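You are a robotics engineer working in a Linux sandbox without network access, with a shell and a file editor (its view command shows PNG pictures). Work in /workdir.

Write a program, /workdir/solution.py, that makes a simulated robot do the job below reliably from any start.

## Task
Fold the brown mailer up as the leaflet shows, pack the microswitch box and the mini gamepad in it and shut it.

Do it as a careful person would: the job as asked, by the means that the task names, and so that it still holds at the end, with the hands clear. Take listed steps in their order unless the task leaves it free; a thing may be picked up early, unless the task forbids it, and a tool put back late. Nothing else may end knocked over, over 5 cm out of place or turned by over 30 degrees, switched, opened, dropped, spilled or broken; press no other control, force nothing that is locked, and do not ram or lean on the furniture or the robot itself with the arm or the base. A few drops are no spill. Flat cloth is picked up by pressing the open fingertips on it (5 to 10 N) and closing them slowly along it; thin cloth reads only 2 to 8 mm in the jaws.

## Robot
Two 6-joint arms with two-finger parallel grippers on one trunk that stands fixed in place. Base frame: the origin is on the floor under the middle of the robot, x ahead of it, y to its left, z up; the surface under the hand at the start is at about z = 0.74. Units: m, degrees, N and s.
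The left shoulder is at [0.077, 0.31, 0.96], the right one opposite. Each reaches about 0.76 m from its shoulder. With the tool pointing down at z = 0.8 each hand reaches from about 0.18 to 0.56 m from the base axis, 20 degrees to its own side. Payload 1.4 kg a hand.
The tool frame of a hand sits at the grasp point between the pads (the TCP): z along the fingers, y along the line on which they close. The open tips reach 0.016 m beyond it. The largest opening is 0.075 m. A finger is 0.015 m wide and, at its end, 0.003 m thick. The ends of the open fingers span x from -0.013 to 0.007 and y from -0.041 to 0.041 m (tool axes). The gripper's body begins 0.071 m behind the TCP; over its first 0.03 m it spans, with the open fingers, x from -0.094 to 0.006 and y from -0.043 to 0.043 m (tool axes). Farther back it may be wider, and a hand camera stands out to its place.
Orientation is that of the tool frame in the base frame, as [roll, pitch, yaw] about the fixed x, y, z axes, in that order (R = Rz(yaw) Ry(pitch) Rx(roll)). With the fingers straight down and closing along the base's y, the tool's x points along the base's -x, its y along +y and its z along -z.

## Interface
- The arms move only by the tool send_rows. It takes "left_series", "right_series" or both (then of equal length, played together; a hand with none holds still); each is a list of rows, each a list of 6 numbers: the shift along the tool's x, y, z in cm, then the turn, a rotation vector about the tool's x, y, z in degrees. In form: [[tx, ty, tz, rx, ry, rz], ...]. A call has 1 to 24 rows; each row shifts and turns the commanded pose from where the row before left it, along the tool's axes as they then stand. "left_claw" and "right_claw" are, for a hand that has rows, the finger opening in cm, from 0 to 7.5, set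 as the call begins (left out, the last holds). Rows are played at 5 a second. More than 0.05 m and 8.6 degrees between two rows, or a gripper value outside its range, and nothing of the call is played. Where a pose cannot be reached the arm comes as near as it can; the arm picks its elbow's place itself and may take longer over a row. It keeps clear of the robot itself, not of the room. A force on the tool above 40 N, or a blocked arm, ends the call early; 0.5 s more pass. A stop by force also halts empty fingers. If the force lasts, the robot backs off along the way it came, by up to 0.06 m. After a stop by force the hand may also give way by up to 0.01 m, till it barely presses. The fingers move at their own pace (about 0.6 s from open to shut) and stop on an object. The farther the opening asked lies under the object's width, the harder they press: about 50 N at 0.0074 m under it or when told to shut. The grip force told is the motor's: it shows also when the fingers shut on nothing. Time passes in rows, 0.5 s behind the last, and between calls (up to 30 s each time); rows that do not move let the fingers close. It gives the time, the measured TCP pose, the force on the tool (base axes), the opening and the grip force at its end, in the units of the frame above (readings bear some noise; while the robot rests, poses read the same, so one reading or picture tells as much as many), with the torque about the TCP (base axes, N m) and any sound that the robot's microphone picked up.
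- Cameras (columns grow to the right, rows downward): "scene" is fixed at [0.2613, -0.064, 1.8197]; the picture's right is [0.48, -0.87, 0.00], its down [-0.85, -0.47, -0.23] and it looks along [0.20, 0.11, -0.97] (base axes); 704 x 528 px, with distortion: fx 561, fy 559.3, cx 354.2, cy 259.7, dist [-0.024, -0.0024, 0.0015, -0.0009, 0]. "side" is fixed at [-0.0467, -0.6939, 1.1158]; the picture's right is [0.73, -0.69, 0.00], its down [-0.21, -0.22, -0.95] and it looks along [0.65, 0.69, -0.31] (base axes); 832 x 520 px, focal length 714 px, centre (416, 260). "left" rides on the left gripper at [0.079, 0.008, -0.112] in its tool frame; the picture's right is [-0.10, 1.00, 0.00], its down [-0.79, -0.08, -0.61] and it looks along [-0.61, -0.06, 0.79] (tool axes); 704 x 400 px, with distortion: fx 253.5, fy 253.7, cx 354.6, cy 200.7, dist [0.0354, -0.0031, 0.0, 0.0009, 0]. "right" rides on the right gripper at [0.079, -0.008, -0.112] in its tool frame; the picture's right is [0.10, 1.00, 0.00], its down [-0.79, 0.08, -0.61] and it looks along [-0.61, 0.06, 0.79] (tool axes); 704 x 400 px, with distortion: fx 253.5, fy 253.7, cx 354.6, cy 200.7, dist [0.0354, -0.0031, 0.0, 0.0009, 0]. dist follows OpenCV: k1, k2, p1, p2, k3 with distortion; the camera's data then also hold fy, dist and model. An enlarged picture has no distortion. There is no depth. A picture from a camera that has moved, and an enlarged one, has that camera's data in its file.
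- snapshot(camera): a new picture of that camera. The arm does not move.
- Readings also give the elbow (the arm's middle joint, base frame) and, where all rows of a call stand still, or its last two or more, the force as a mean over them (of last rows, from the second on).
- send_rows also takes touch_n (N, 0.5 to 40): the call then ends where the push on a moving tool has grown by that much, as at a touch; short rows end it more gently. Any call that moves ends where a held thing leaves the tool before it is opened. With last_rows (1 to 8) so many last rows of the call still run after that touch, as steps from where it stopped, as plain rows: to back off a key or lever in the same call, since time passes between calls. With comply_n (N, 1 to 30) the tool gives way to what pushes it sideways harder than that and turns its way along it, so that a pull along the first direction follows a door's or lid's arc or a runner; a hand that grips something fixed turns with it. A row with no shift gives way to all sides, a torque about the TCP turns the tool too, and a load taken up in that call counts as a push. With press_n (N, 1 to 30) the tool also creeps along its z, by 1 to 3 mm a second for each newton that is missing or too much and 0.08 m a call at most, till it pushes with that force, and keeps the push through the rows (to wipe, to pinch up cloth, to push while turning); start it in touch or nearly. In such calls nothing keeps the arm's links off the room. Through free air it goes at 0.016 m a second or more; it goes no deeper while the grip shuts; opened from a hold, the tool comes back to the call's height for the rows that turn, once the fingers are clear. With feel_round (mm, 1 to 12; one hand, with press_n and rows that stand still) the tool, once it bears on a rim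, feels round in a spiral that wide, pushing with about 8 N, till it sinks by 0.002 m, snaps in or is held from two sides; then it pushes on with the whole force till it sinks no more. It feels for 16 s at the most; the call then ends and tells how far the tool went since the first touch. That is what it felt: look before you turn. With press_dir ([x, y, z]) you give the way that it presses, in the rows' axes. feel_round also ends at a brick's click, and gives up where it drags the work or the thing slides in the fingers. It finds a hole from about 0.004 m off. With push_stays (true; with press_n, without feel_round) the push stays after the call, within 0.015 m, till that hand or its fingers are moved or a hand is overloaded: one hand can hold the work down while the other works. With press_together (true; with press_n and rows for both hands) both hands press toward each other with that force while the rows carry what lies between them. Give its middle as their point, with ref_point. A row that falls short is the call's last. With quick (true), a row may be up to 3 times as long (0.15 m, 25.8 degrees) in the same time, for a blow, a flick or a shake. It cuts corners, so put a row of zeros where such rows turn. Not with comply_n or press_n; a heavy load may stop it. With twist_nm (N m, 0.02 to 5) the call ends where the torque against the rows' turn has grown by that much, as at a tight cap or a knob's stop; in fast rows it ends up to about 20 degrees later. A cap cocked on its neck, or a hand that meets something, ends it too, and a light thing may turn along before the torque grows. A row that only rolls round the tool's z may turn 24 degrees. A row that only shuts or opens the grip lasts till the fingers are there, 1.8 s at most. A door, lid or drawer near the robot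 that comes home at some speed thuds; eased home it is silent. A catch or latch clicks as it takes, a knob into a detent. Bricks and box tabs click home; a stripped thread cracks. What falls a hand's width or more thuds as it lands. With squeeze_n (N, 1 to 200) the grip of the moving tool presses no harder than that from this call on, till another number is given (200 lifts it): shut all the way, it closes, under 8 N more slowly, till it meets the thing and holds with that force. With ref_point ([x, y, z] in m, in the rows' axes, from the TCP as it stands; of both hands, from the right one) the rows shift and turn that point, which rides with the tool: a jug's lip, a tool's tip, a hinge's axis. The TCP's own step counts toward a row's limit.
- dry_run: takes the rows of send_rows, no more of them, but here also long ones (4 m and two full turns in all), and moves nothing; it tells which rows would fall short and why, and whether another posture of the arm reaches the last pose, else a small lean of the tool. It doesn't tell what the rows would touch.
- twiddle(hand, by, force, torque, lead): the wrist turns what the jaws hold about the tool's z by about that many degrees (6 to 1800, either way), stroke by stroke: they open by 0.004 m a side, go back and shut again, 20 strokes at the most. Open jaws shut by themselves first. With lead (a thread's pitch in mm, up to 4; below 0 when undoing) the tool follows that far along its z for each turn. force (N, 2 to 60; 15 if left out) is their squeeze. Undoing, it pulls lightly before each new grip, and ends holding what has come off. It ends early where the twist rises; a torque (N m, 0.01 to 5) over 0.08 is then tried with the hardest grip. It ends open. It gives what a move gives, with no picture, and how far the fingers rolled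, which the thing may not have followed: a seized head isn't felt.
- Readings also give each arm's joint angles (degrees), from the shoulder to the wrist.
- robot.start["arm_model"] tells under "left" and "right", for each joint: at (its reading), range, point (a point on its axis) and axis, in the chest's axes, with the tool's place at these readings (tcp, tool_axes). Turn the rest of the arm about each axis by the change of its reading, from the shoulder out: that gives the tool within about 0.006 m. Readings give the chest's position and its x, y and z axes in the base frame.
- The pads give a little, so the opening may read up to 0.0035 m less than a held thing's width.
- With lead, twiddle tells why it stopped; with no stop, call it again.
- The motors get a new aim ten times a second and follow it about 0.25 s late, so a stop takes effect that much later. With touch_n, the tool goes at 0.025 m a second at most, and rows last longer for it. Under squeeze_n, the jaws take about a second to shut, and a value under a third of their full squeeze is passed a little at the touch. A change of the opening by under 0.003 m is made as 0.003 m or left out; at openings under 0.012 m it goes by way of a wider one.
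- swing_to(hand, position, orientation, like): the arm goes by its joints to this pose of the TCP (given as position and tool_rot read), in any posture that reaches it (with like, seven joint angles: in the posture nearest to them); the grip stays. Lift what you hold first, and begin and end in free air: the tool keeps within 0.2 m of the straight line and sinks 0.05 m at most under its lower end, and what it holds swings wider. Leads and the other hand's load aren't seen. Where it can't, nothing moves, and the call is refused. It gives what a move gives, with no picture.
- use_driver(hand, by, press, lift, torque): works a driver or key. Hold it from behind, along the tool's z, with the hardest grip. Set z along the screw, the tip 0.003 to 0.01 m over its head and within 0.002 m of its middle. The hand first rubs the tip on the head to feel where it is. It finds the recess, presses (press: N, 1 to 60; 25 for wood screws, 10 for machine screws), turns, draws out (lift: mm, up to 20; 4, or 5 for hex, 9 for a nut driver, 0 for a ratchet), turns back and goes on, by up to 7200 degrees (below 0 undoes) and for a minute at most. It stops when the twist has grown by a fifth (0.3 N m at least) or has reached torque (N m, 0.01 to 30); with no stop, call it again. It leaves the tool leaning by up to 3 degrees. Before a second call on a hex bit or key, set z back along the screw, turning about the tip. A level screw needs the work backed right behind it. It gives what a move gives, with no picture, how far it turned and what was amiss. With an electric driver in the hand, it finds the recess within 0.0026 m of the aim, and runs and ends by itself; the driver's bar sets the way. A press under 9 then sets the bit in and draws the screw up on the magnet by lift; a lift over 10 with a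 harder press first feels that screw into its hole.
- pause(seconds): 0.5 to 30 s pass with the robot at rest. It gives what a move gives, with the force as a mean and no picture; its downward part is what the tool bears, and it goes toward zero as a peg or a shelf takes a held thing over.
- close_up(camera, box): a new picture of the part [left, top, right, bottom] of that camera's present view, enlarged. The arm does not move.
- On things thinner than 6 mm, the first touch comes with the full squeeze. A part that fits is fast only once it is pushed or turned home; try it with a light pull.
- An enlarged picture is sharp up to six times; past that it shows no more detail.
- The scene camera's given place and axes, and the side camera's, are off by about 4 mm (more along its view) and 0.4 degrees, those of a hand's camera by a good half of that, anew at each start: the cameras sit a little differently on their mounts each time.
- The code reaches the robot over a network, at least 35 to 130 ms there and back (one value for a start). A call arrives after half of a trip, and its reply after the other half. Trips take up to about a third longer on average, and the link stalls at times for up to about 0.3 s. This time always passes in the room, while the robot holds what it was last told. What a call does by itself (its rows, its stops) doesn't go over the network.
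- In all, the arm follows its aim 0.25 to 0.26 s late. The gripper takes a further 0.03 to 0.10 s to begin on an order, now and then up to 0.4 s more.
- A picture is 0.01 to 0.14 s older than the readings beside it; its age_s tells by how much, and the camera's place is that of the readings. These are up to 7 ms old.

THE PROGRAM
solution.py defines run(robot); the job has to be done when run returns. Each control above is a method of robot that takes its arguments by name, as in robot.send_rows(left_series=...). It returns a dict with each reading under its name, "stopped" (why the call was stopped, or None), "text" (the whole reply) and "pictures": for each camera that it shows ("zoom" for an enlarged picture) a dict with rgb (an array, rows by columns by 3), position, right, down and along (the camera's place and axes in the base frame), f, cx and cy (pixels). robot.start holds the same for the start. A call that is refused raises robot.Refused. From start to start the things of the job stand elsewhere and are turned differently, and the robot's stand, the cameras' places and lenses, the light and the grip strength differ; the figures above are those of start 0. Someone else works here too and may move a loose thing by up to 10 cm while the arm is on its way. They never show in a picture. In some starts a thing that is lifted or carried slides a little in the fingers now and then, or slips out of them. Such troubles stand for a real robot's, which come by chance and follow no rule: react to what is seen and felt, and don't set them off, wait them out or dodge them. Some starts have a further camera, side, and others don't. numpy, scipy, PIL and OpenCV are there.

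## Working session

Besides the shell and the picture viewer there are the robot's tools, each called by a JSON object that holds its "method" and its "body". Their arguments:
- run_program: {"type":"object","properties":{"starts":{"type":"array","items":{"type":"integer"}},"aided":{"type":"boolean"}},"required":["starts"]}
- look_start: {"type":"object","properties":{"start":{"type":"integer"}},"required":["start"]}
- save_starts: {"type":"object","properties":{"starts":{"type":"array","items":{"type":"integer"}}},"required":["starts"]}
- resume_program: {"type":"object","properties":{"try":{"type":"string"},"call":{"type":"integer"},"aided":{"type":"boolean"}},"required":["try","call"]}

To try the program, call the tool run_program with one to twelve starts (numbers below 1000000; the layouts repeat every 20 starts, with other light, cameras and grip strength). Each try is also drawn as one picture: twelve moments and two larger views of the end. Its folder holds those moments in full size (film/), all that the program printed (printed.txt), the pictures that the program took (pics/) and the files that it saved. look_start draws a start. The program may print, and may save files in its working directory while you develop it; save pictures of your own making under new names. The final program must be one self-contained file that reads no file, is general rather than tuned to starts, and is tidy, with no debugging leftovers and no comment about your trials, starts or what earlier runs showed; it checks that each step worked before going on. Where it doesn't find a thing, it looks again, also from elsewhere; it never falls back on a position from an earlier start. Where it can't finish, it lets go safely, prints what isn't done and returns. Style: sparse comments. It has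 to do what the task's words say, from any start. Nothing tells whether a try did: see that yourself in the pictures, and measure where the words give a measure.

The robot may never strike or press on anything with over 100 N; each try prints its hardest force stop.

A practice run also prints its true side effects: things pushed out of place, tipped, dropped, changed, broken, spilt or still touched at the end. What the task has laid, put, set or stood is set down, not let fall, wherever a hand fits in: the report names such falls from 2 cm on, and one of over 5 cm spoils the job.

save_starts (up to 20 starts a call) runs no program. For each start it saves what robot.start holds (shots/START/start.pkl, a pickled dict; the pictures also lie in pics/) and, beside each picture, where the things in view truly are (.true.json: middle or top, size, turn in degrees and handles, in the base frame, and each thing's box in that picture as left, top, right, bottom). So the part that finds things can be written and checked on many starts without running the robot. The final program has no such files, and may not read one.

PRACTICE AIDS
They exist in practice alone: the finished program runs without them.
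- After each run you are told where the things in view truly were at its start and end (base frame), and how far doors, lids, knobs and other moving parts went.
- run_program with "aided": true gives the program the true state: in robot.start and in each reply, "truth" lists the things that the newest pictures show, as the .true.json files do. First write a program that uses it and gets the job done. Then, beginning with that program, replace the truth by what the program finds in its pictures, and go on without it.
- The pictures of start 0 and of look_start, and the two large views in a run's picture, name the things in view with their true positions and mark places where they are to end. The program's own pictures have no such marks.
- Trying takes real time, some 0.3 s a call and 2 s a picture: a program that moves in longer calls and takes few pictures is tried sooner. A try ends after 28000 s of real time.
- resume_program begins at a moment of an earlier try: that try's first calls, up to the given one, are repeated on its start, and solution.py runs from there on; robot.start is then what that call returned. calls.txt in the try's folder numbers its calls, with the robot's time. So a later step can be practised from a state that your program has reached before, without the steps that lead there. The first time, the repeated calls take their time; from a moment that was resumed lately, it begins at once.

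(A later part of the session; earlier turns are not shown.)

```bash
cd /workdir; ls; wc -l prog/*; cat mk.py
```

```text
dev
mk.py
mk.sh
pics
prog
rec.pkl
runs
shots
show.sh
solution.py
src
start0
tmp
  288 prog/1_rig.py
   98 prog/2_model.py
  116 prog/3_vision.py
   96 prog/4_hands.py
  457 prog/5_job.py
   49 prog/aided.py
   70 prog/dev.py
   26 prog/x.py
 1200 total
import sys,glob,base64,pickle,subprocess,os
# mk.py extra[,extra..]|- [run call] [until=step]   -> solution.py
A=[a for a in sys.argv[1:] if '=' not in a]; O=dict(a.split('=') for a in sys.argv[1:] if '=' in a); st=''
if len(A)>1:
    d=glob.glob(f'runs/{int(A[1]):03d}_*')[0]; st=base64.b64encode(open(f'{d}/ck_{A[2]}.pkl','rb').read()).decode(); print(os.path.basename(d),'call',A[2])
s='\n\n'.join(open(f).read() for f in sorted(glob.glob('prog/[1-9]_*.py')))
if A[0]!='-': s+='\n\n'+''.join(open(f'prog/{n}.py').read() for n in ['dev']+A[0].split(','))+f'\nUNTIL={O.get("until")!r}\nSTATE="{st}"\n'
open('solution.py','w').write(s)
subprocess.run(['python3','-c',"import runpy; runpy.run_path('/workdir/solution.py')"],cwd='/tmp')
```

```bash
cd /workdir; cat prog/1_rig.py prog/2_model.py
```

```text
"""Fold the mailer, pack the microswitch box and the gamepad in it, and shut it.

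Units are mm, degrees and N. The mailer's frame lies on the table under the middle of
its base, with x to the right and y toward the lid; its pose is (x, y, yaw).
"""
import re
from collections import namedtuple

import cv2
import numpy as np
from scipy.optimize import least_squares
from scipy.spatial.transform import Rotation

TABLE = 740
SQUARE = -90
HANDS = ('left', 'right')
SIDE = {'left': -1, 'right': 1}
OTHER = {'left': 'right', 'right': 'left'}
TIP = np.array([0., 0, 16])
ZERO = np.zeros(3)
DOWN = np.diag([-1., 1, -1])

Command = namedtuple('Command', 'position R margin')


class Failed(Exception):
    pass


def turn(vector):
    """Rotation matrix of a rotation vector."""
    return cv2.Rodrigues(np.radians(np.asarray(vector, float)))[0]


def turn_of(R):
    return Rotation.from_matrix(R).as_rotvec(degrees=True)


def about_x(angle):
    return turn([angle, 0, 0])


def about_z(angle):
    return turn([0, 0, angle])


def polar(angle):
    return np.array([np.cos(np.radians(angle)), np.sin(np.radians(angle))])


def bearing(vector):
    return np.degrees(np.arctan2(vector[1], vector[0]))


def wrap(angle, period=360):
    return (angle + period / 2) % period - period / 2


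def unit(vector):
    return vector / (np.linalg.norm(vector, axis=-1, keepdims=True) + 1e-9)


def tool(heading, toward=0, lean=0):
    """Fingers down, gripper body toward `heading`, tips leaning toward `toward` (degrees left of +y)."""
    way = about_z(toward) @ [0, 1, 0]
    return turn(np.cross([0, 0, -1], way) * lean) @ about_z(heading + 90) @ DOWN


def jaw(R, width, side, x=0, z=16):
    """A point of the tool on that finger which lies toward `side`."""
    return np.array([x, np.sign(R[:, 1] @ side) * width / 2, z])


class Arm:
    """Kinematics of one arm, and how its true pose differs from its readings."""
    JOINTS = [0, 1, 3, 4, 5, 6]
    # degrees per N m: what the servos yield, and what bends beyond the encoders
    SERVO = np.degrees(1 / np.array([80, 80, 80, 11, 11, 11.]))
    FLEX = np.array([.04, .04, .04, .8, .9, .6])
    MOST_STRAIN = 9.5
    # joint offsets, camera mount (shift, turn), arm mount (shift, turn)
    SPREAD = np.repeat([1, 3, 2, .25, 1.5, .6], 3)

    def __init__(self, model, chest):
        self.at, self.limits, points, axes = (np.array(model[key], float)[self.JOINTS]
                                              for key in ('at', 'range', 'point', 'axis'))
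        self.points, self.axes = 1e3 * (points + chest), unit(axes)
        self.tcp = 1e3 * (np.array(model['tcp']) + chest)
        u, _, v = np.linalg.svd(np.array(model['tool_axes']).T)
        self.R = u @ v
        self.error = np.zeros(18)

    def forward(self, q):
        R, t, points, axes = np.eye(3), ZERO, [], []
        for point, axis, angle in zip(self.points, self.axes, q - self.at):
            points.append(R @ point + t)
            axes.append(R @ axis)
            Q = turn(axis * angle)
            R, t = R @ Q, t + R @ (point - Q @ point)
        return R @ self.tcp + t, R @ self.R, np.array(points), np.array(axes)

    def inverse(self, p, R):
        """Joint angles for a pose, and their distance from the limits (negative if out of reach)."""
        side = -np.sign(self.points[0, 1])
        swing = bearing(p - 190 * R[:, 2] - self.points[0])
        roll = wrap(swing - bearing(-R[:, 0]))
        q = np.array([side * swing, 35, 90, 40, 90, np.clip(side * roll, -100, 100)])
        for _ in range(40):
            a, A, points, axes = self.forward(q)
            miss = np.r_[p - a, 200 * np.radians(turn_of(R @ A.T))]
            if np.linalg.norm(miss) < .1:
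                return q, np.abs(q[:, None] - self.limits).min()
            J = np.vstack([np.cross(axes, a - points).T, 200 * axes.T])
            step = np.degrees(np.linalg.solve(J.T @ J + 20 * np.eye(6), J.T @ miss))
            q = np.clip(q + step * min(1, 25 / np.abs(step).max()), *self.limits.T)
        return q, -np.linalg.norm(miss)

    def sag(self, q):
        p, R, points, axes = self.forward(q)
        weights = [(1, 10, points[2]), (2, 10, points[2:4].mean(0)), (3, 4.5, points[4]),
                   (4, 4, points[5]), (5, 7, p - R @ [20, 0, 130])]
        torque = sum(-w * np.cross(axes, at - points)[:, 2] * (np.arange(6) <= k) for k, w, at in weights)
        return self.FLEX * (torque / 1e3 - [0, 9, 5, .3, 0, 0])

    def true_pose(self, q, error=None, sag=None):
        e = self.error if error is None else error
        p, R = self.forward(q + e[:6] + (self.sag(q) if sag is None else sag))[:2]
        Q = turn(e[15:])
        return self.points[0] + Q @ (p - self.points[0]) + e[12:15], Q @ R

    def command(self, point, R, force=ZERO, at=TIP):
        """The pose to command so that the tool's point `at` truly lies on `point` and pushes with `force`."""
        Q = turn(self.error[15:]).T
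        point = self.points[0] + Q @ (point - self.error[12:15] - self.points[0])
        q, margin = self.inverse(point - Q @ R @ at, Q @ R)
        _, _, points, axes = self.forward(q)
        strain = np.cross(axes, point - points) @ force / 1e3 * (self.SERVO + self.FLEX)
        q = q - self.error[:6] - self.sag(q) + strain * min(1, self.MOST_STRAIN / (np.abs(strain).max() + 1e-9))
        if margin >= 0:
            margin = min((q - self.limits[:, 0]).min(), (self.limits[:, 1] - q).min())
        return Command(*self.forward(q)[:2], margin)


class Camera:
    """One picture, with the lens and the pose that it was taken with."""

    def __init__(self, name, data):
        self.name, self.rgb = name, np.asarray(data['rgb'])
        self.position = 1e3 * np.array(data['position'], float)
        self.axes = np.column_stack([data['right'], data['down'], data['along']])
        self.focal = np.array([data['f'], data.get('fy') or data['f']])
        self.centre = np.array([data['cx'], data['cy']])
        self.dist = np.zeros(5) if data.get('dist') is None else np.array(data['dist'], float)
        self.size = np.array(self.rgb.shape[1::-1])
        smooth = cv2.GaussianBlur(self.rgb.astype('f4'), (0, 0), .7)
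        self.brown = (smooth[..., 0] - smooth[..., 2]) / (smooth.sum(2) + 30)
        self.light = smooth.mean(2)

    def posed(self, position, axes):
        other = Camera.__new__(Camera)
        other.__dict__.update(self.__dict__, position=position, axes=axes)
        return other

    def nudged(self, error):
        return self.posed(self.position + error[:3], turn(error[3:]) @ self.axes)

    def depth(self, points):
        return (points - self.position) @ self.axes[:, 2]

    def project(self, points):
        d = (points - self.position) @ self.axes
        x, y = (np.clip(d[..., k] / np.maximum(d[..., 2], 1), -3, 3) for k in (0, 1))
        k1, k2, p1, p2, k3 = self.dist
        r = np.minimum(x * x + y * y, 4)
        bent = [x * k + 2 * p1 * x * y + p2 * (r + 2 * x * x), y * k + p1 * (r + 2 * y * y) + 2 * p2 * x * y]
        return np.stack(bent, -1) * self.focal + self.centre


class Rig:
    """The robot, with moves and pictures in true coordinates."""

    def __init__(self, robot):
        self.robot = robot
        self.last = robot.start
        chest = np.array(self.last['chest position'])
        self.arms = {h: Arm(self.last['arm_model'][h], chest) for h in HANDS}
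        self.aim = {h: self.reading(h) for h in HANDS}
        self.scene = Camera('scene', self.last['pictures']['scene'])
        self.scene_error = np.zeros(6)
        self.clicks = 0

    def reading(self, hand):
        R = Rotation.from_euler('xyz', self.last[hand + '_tool_rot'], degrees=True).as_matrix()
        return Command(1e3 * np.array(self.last[hand + '_position']), R, 0)

    def joints(self, hand):
        return np.array(self.last[hand + '_joint angles'], float)[Arm.JOINTS]

    def bent_joints(self, hand):
        q = self.joints(hand)
        strain = np.clip(self.arms[hand].inverse(*self.aim[hand][:2])[0] - q, -15, 15)
        return q - strain * Arm.FLEX / Arm.SERVO

    def pose(self, hand):
        return self.arms[hand].true_pose(self.bent_joints(hand))

    def tip(self, hand, at=TIP):
        p, R = self.pose(hand)
        return p + R @ at

    def width(self, hand):
        return 1e3 * self.last[hand + '_width']

    def rows(self, ways, step, swing):
        """Rows for each hand, and for each row the number of the waypoint that it leads to."""
        rows, leads_to = {h: [] for h in ways}, []
        now = {h: self.aim[h] for h in ways}
        for i in range(max(map(len, ways.values()))):
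            goal = {h: way[min(i, len(way) - 1)] for h, way in ways.items()}
            shift = {h: goal[h].position - now[h].position for h in ways}
            spin = {h: turn_of(now[h].R.T @ goal[h].R) for h in ways}
            n = max(max(np.linalg.norm(shift[h]) / step, np.linalg.norm(spin[h]) / swing) for h in ways)
            n = max(1, int(np.ceil(n)))
            for h in ways:
                for k in range(n):
                    R = now[h].R @ turn(spin[h] * k / n)
                    rows[h].append([float(v) for v in (*(R.T @ shift[h] / n / 10), *(spin[h] / n))])
            leads_to += [i] * n
            now = goal
        return rows, leads_to

    def move(self, ways, step=35, swing=8, claws=None, **options):
        """Play each hand's list of commands, all hands together."""
        for hand, way in ways.items():
            if any(command.margin < 0 for command in way):
                raise Failed(f'the {hand} hand cannot reach its place')
        rows, leads_to = self.rows(ways, step, swing)
        options.update({h + '_claw': mm / 10 for h, mm in (claws or {}).items()})
        for i in range(0, len(leads_to), 24):
            try:
                self.last = self.robot.send_rows(**{h + '_series': r[i:i + 24] for h, r in rows.items()}, **options)
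            except self.robot.Refused as refusal:
                raise Failed(f'a move was refused: {refusal}')
            text = self.last['text']
            self.clicks += len(re.findall('heard:.*click', text))
            if self.last['stopped'] or 'out of reach' in text:
                self.aim.update({h: self.reading(h) for h in ways})
                lost = re.search(r'row (\d+).*left the tool', text)
                if not lost:
                    raise Failed('an arm was stopped on its way')
                done = leads_to[min(i + int(lost.group(1)), len(leads_to)) - 1]
                return self.move({h: way[min(done, len(way) - 1):] for h, way in ways.items()}, step, swing)
        self.aim.update({h: way[-1] for h, way in ways.items()})

    def grip(self, hand, width, **options):
        self.move({hand: [self.aim[hand]] * 2}, claws={hand: width}, **options)

    def wait(self, seconds):
        self.last = self.robot.pause(seconds=seconds)

    def raw_picture(self, name, centre=None, span=None):
        """A camera's picture as reported; of the scene camera, enlarged to `span` around `centre` if given."""
        if centre is None:
            cam = Camera(name, self.robot.snapshot(camera=name)['pictures'][name])
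        else:
            size = self.scene.size
            half = size / 2 * min(1, span * self.scene.focal[0] / self.scene.depth(centre) / size[1])
            middle = np.clip(self.scene.project(centre), half, size - half)
            box = [int(v) for v in (*(middle - half), *(middle + half))]
            cam = Camera(name, self.robot.close_up(camera=name, box=box)['pictures']['zoom'])
        if name in HANDS:
            p, R, _ = self.reading(name)
            cam.mount = R.T @ (cam.position - p), R.T @ cam.axes
            cam.joints = self.bent_joints(name)
            cam.sag = self.arms[name].sag(cam.joints)
        return cam

    def corrected(self, cam, error=None):
        if cam.name not in HANDS:
            return cam.nudged(self.scene_error if error is None else error)
        arm = self.arms[cam.name]
        e = arm.error if error is None else error
        p, R = arm.true_pose(cam.joints, e, cam.sag)
        return cam.posed(p + R @ (cam.mount[0] + e[6:9]), R @ turn(e[9:12]) @ cam.mount[1])

    def picture(self, name, centre=None, span=None):
        return self.corrected(self.raw_picture(name, centre, span))
def arc(x, y, radius, angles):
    return [tuple((x, y) + radius * polar(a)) for a in angles]


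def mirrored(half):
    return half + [(-x, y) for x, y in half[::-1]]


Panel = namedtuple('Panel', 'parent pivot axis outline')
BACK, WALL_TOP, LID_END, TUCK_END = 51.5, 110.6, 209.8, 263.5
EAR_X, WING_X, INNER_X = 84.8, 76.7, 154.1


def blank():
    """The die-cut blank. Base and back wall both hinge on the table, as either may be the one that lies flat."""
    panels = {
        'base': (None, (0, BACK), (-1, 0), mirrored([(88.2, -BACK), (88.2, BACK)])),
        'front': ('base', (0, -BACK), (-1, 0),
                  mirrored(arc(0, -WALL_TOP, 11, (70, 35, 0)) + [(85.5, -WALL_TOP), (85.5, -BACK)])),
        'back': (None, (0, BACK), (1, 0), mirrored([(85.5, BACK), (85.5, WALL_TOP)])),
        'lid': ('back', (0, WALL_TOP), (1, 0), mirrored([(78, WALL_TOP), (78, LID_END)])),
        'tuck': ('lid', (0, LID_END), (1, 0), mirrored([(72, LID_END)] + arc(50, TUCK_END - 22, 22, (0, 30, 60, 90))))}
    ear = [(EAR_X, 55), (128.5, 55), (132.5, 59), (132.5, 93.5), (108, 107.5), (EAR_X, 107.5)]
    wing = [(WING_X, 113), (90, 116), (104, 126), (127, 156), (127, 187), (78, 203.5), (WING_X, 203.5)]
    inner = [(INNER_X, 48.5), (211.5, 46), (211.5, 8), (214, 8)]
    for side, s in SIDE.items():
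        for name, parent, outline in (
                ('front ear', 'front', [(x, -y) for x, y in ear]),
                ('back ear', 'back', ear),
                ('wing', 'lid', wing),
                ('outer', 'base', [(88.2, -53), (147.4, -53), (147.4, 53), (88.2, 53)]),
                ('top', f'{side} outer', [(147.4, -48.5), (INNER_X, -48.5), (INNER_X, 48.5), (147.4, 48.5)]),
                ('inner', f'{side} top', inner + [(x, -y) for x, y in inner[::-1]])):
            panels[f'{side} {name}'] = parent, (s * outline[0][0], 0), (0, -s), [(s * x, y) for x, y in outline]
    return {name: Panel(parent, np.array([*pivot, 1.5]), np.array([*axis, 0.]), np.array(outline, 'f4'))
            for name, (parent, pivot, axis, outline) in panels.items()}


PANELS = blank()


def fold(angles):
    """Each panel's turn and shift from the flat blank, for these hinge angles."""
    frames = {None: (np.eye(3), ZERO)}
    for name, panel in PANELS.items():
        Q, (R, t) = turn(panel.axis * angles.get(name, 0)), frames[panel.parent]
        frames[name] = R @ Q, t + R @ (panel.pivot - Q @ panel.pivot)
    return frames


def on(name, angles, spot, z=1.5):
    R, t = fold(angles)[name]
    return R @ [*spot, z] + t


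def placed(pose, points):
    return np.asarray(points, float) @ about_z(pose[2]).T + [pose[0], pose[1], TABLE]


class Touch(namedtuple('Touch', 'point R force at', defaults=(ZERO, TIP))):
    """The tool's point `at` on `point` of the mailer's frame, turned to R and pushing with `force`."""

    def beside(self, *shift):
        return Touch(np.add(self.point, shift), self.R, ZERO, self.at)

    def pushing(self, *force):
        return self._replace(force=np.array(force, float))


def finger_skin():
    points = []
    for z in np.arange(16, -62, -2.):
        edge = np.interp(-z, [-16, 3, 22, 35, 48], [-6, -25, -45, -60, -94])
        thickness = np.interp(-z, [-16, 10, 45, 62], [2, 7, 23, 25])
        for x in np.linspace(edge, 6, int((6 - edge) / 3) + 2):
            points += [(x, 0, z), (x, thickness * np.interp(x, [-94, -40, 6], [.3, .8, 1]), z)]
    return np.array(points)


FINGER = finger_skin()


def contact(name, angles, spot, R, moment=0, width=0, side=None):
    """Where the fingers, with their tip over `spot`, first meet a panel's outer face, and the push for a hinge moment."""
    panel, (Q, t) = PANELS[name], fold(angles)[name]
    signs = (1, -1) if side is None else (np.sign(R[:, 1] @ side),)
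    skin = np.concatenate([(FINGER + [0, width / 2, 0]) * [1, s, 1] for s in signs])
    flat = (skin - TIP - [0, np.mean(signs) * width / 2, 0]) @ R.T @ Q + [*spot, 0]
    k = next(k for k in np.argsort(-flat[:, 2])
             if cv2.pointPolygonTest(panel.outline, flat[k, :2].tolist(), False) >= 0)
    lever = abs(np.cross(flat[k] - panel.pivot, panel.axis)[2])
    return Touch(Q @ [*flat[k, :2], 0] + t, R, Q[:, 2] * moment / max(lever, 15), skin[k])


def blend(table, u):
    """The row of a table for the value u of its first column."""
    first, *others = zip(*table)
    return [np.interp(u, first, column) for column in others]
```

```bash
cd /workdir; cat prog/4_hands.py prog/3_vision.py
```

```text
class Hands:
    """Both hands at work on the mailer, whose pose and hinge angles are kept up to date."""

    def __init__(self, robot):
        self.rig = Rig(robot)
        self.pose, self.angles = None, {}
        self.bias = dict.fromkeys(HANDS, ZERO)
        self.holder = self.hold = self.anchor = None
        self.carrying = None

    def angle(self, name):
        return self.angles.get(name, 0)

    def command(self, hand, touch, pose=None):
        pose = self.pose if pose is None else pose
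        Q = about_z(pose[2])
        point = placed(pose, touch.point + self.bias[hand])
        return self.rig.arms[hand].command(point, Q @ touch.R, Q @ touch.force, touch.at)

    def tip(self, hand, at=TIP):
        return (self.rig.tip(hand, at) - placed(self.pose, ZERO)) @ about_z(self.pose[2])

    def together(self, ways, step=8, **options):
        self.rig.move({h: [self.command(h, touch) for touch in way] for h, way in ways.items()}, step, **options)
        self.follow()

    def go(self, hand, *way, step=8, claw=None, trim=0):
        """Follow the touches. With `trim`, that share of the last miss is made up for in later moves."""
        self.together({hand: way}, step, claws=None if claw is None else {hand: claw})
        bias = self.bias[hand] + trim * (way[-1].point - self.tip(hand, way[-1].at))
        self.bias[hand] = bias * min(1, 22 / (np.linalg.norm(bias) + 1e-9))

    def fly(self, hand, *way, step=30, claw=None):
        self.bias[hand] = ZERO
        self.go(hand, *way, step=step, claw=claw)

    def rest(self, *hands):
        """Hover beside the mailer, out of the scene camera's way, with the hand's camera on it."""
        square = [*self.pose[:2], SQUARE]
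        self.bias.update(dict.fromkeys(hands, ZERO))
        self.rig.move({h: [self.command(h, Touch((SIDE[h] * 225, -50, 135), tool(SIDE[h] * 90, SIDE[h] * 90, 35)), square)]
                       for h in hands})

    def station(self, hands, x=300, y=360, z=960):
        self.rig.move({h: [self.rig.arms[h].command(np.array([x, -SIDE[h] * y, z]), DOWN)] for h in hands},
                      claws=dict.fromkeys(hands, 75))

    def press(self, hand, spot, R, force, high):
        """Pin the flat card to the table under a fingertip."""
        touch = Touch((*spot, 4), R)
        self.fly(hand, touch.beside(0, 0, high), touch.beside(0, 0, 8), claw=0)
        self.go(hand, touch.pushing(0, 0, -6), step=4)
        touch = Touch(self.tip(hand), R)
        self.together({hand: [touch.pushing(*force)]}, 5, swing=3)
        return touch

    def attach(self, hand, R):
        """From now on the mailer goes where this hand takes it."""
        self.holder, self.hold = hand, Touch(self.tip(hand), R)
        self.bias[hand] = ZERO
        self.anchor = self.tip(hand, ZERO), self.pose[2] - bearing(self.rig.pose(hand)[1][:, 1])

    def follow(self):
        if self.holder:
            (p, R), (point, yaw) = self.rig.pose(self.holder), self.anchor
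            yaw = wrap(yaw + bearing(R[:, 1]))
            self.pose = np.array([*(p - about_z(yaw) @ point)[:2], yaw])

    def bear_down(self, force, step=6):
        self.go(self.holder, self.hold.pushing(0, 0, -force), step=step)

    def let_go(self):
        hand, hold, self.holder = self.holder, self.hold, None
        self.go(hand, hold, step=12)
        self.rig.grip(hand, 30)
        self.fly(hand, hold.beside(0, -10, 55), hold.beside(SIDE[hand] * 110, -20, 85), step=20)
        self.rest(hand)

    def look(self, *hinges):
        """Measure the mailer's pose and these hinge angles."""
        centre = placed(self.pose, (0, 40, 40))
        cams = [self.rig.picture('scene', centre, 560)] + [self.rig.picture(h) for h in HANDS]
        self.pose, self.angles = measure(cams, self.pose, self.angles, hinges)
        if self.holder:
            self.attach(self.holder, self.hold.R)

    def back_off(self):
        """After a move that went wrong, take the hands that hold nothing straight up and aside."""
        for hand in HANDS:
            if hand != self.holder:
                self.rig.aim[hand] = self.rig.reading(hand)
                self.rig.grip(hand, max(self.rig.width(hand), 12))
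                here = Touch(self.tip(hand), about_z(self.pose[2]).T @ self.rig.pose(hand)[1])
                away = here.beside(*(-50 * here.R[:, 2]))
                self.fly(hand, away, away.beside(SIDE[hand] * 50, 0, 20), step=15)
                self.rest(hand)
def edge_samples(gap=4):
    """For each panel, points along its rim and the outward direction there."""
    samples = {}
    for name, panel in PANELS.items():
        corners = panel.outline[::1 if cv2.contourArea(panel.outline, True) > 0 else -1].astype(float)
        rows = []
        for a, b in zip(corners, np.roll(corners, -1, 0)):
            n, (u, v) = int(np.linalg.norm(b - a) / gap), unit(b - a)
            rows += [(*(a + (k + .5) / n * (b - a)), 1.5, v, -u, 0) for k in range(n)]
        samples[name] = np.split(np.array(rows), 2, 1)
    return samples


EDGES = edge_samples()


def silhouette(cam, pose, angles):
    mask, frames = np.zeros(cam.size[::-1], 'u1'), fold(angles)
    for name, panel in PANELS.items():
        R, t = frames[name]
        rim = np.linspace(panel.outline, np.roll(panel.outline, -1, 0), 4, False, axis=1).reshape(-1, 2)
        for z in (0, 1.5, 3):
            points = placed(pose, np.c_[rim, np.full(len(rim), z)] @ R.T + t)
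            points = points[cam.depth(points) > 20]
            if len(points) > 2:
                cv2.fillPoly(mask, [(cam.project(points) * 16).astype('i4')], 1, shift=4)
    return mask


def sample(image, uv):
    uv = np.asarray(uv, 'f4')
    return cv2.remap(image, uv[..., 0].copy(), uv[..., 1].copy(), cv2.INTER_LINEAR, borderMode=cv2.BORDER_REPLICATE)


def flat_outline(cam, pose):
    """Points on the flat blank's outline: place, pixel and outward direction in the picture."""
    mask = silhouette(cam, pose, {}).astype('f4')
    flat, out = (np.concatenate(part) for part in zip(*EDGES.values()))

    def pixel(points):
        return cam.project(placed(pose, points))

    uv = pixel(flat)
    normal = unit(pixel(flat + np.cross([0, 0, .5], out)) - uv) @ [[0, -1], [1, 0]]
    normal *= np.sign(np.sum((pixel(flat + .5 * out) - uv) * normal, 1))[:, None]
    flat = flat + [0, 0, 1.5] * np.sign(np.sum((pixel(flat + [0, 0, 1]) - uv) * normal, 1))[:, None]
    uv, points = pixel(flat), placed(pose, flat)
    ok = (cam.depth(points) > 30) & (uv > 4).all(1) & (uv < cam.size - 5).all(1)
    ok &= sample(mask, uv[:, None] + np.array([[2.5], [4], [6]]) * normal[:, None]).max(1) < .3
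    return points[ok], uv[ok], normal[ok]


def brown_step(cam, uv, normal, reach):
    """How far along each normal the card gives way to a bright background, and where it does."""
    s = np.arange(-reach - 3, reach + 3.1, .5)
    line = uv[:, None] + s[:, None] * normal[:, None]
    c, light = sample(cam.brown, line), sample(cam.light, line)
    g = (c[:, :-12] + c[:, 2:-10] + c[:, 4:-8] - c[:, 8:-4] - c[:, 10:-2] - c[:, 12:]) / 3
    g = g * (light[:, 12:] > .5 * light[:, :-12]) * (c[:, :-12] > .08)
    k = np.clip((g * (1 - .3 * (s[6:-6] / reach) ** 2)).argmax(1), 1, g.shape[1] - 2)
    a, b, d = (g[np.arange(len(k)), k + i] for i in (-1, 0, 1))
    return s[6:-6][k] + .5 * np.clip(.5 * (a - d) / np.minimum(a - 2 * b + d, -1e-6), -1, 1), b > .06


def resect(cam, pose):
    """The camera's pose as the flat blank's outline tells it, or None."""
    x = np.zeros(6)
    for reach in (25, 20, 14, 10, 6, 4, 3, 3):
        points, uv, normal = flat_outline(cam.nudged(x), pose)
        if len(uv) < 100:
            return None
        step, ok = brown_step(cam, uv, normal, reach)
        if ok.sum() < 60:
            return None

        def miss(x):
            across = np.sum((cam.nudged(x).project(points) - uv) * normal, 1) - step
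            return np.r_[across[ok], x / np.repeat([10, 4], 3) * reach * .3]

        fit = least_squares(miss, x, loss='cauchy', f_scale=reach * .15)
        x = fit.x
    return cam.nudged(x) if ok.sum() > 100 and np.median(abs(fit.fun)) < .6 else None


def calibrate(rig, views, pose):
    """Fit the errors of both arms and the scene camera to views of the flat blank; returns the blank's pose."""
    Q, origin = about_z(pose[2]), placed(pose, ZERO)
    seen = [(view, (cam.position - origin) @ Q, Q.T @ cam.axes)
            for view, cam in ((view, resect(rig.corrected(view), pose)) for view in views) if cam]
    if any(sum(view.name == hand for view, _, _ in seen) < 3 for hand in HANDS):
        raise Failed('the hand cameras did not see the blank')
    spreads = {'left': Arm.SPREAD, 'right': Arm.SPREAD, 'scene': np.repeat([4, .4], 3)}

    def parts(u):
        shift, *errors = np.split(u, [3, 21, 39])
        return pose + shift * [10, 10, 1], {name: e * spread for e, (name, spread) in zip(errors, spreads.items())}

    def miss(u):
        at, errors = parts(u)
        Q, out = about_z(at[2]), []
        for view, p, R in seen:
            cam = rig.corrected(view, errors[view.name])
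            shift, spin = cam.position - placed(at, p), turn_of(cam.axes @ (Q @ R).T)
            if view.name in HANDS:
                out += [shift / .7, spin / .14]
            else:
                out += [(shift - np.cross(np.radians(spin), Q @ p)) / [.5, .5, 3], spin / [.5, .5, .1]]
        return np.concatenate(out + [u[3:]])

    fit = least_squares(miss, np.zeros(45), loss='soft_l1', f_scale=2)
    pose, errors = parts(fit.x)
    log('calib',len(seen),len(views),pose,np.round(fit.fun[:6*len(seen)].reshape(-1,6).std(0),2),[e[:6] for e in errors.values()])
    rig.scene_error = errors['scene']
    for hand in HANDS:
        rig.arms[hand].error = errors[hand]
    return pose
```

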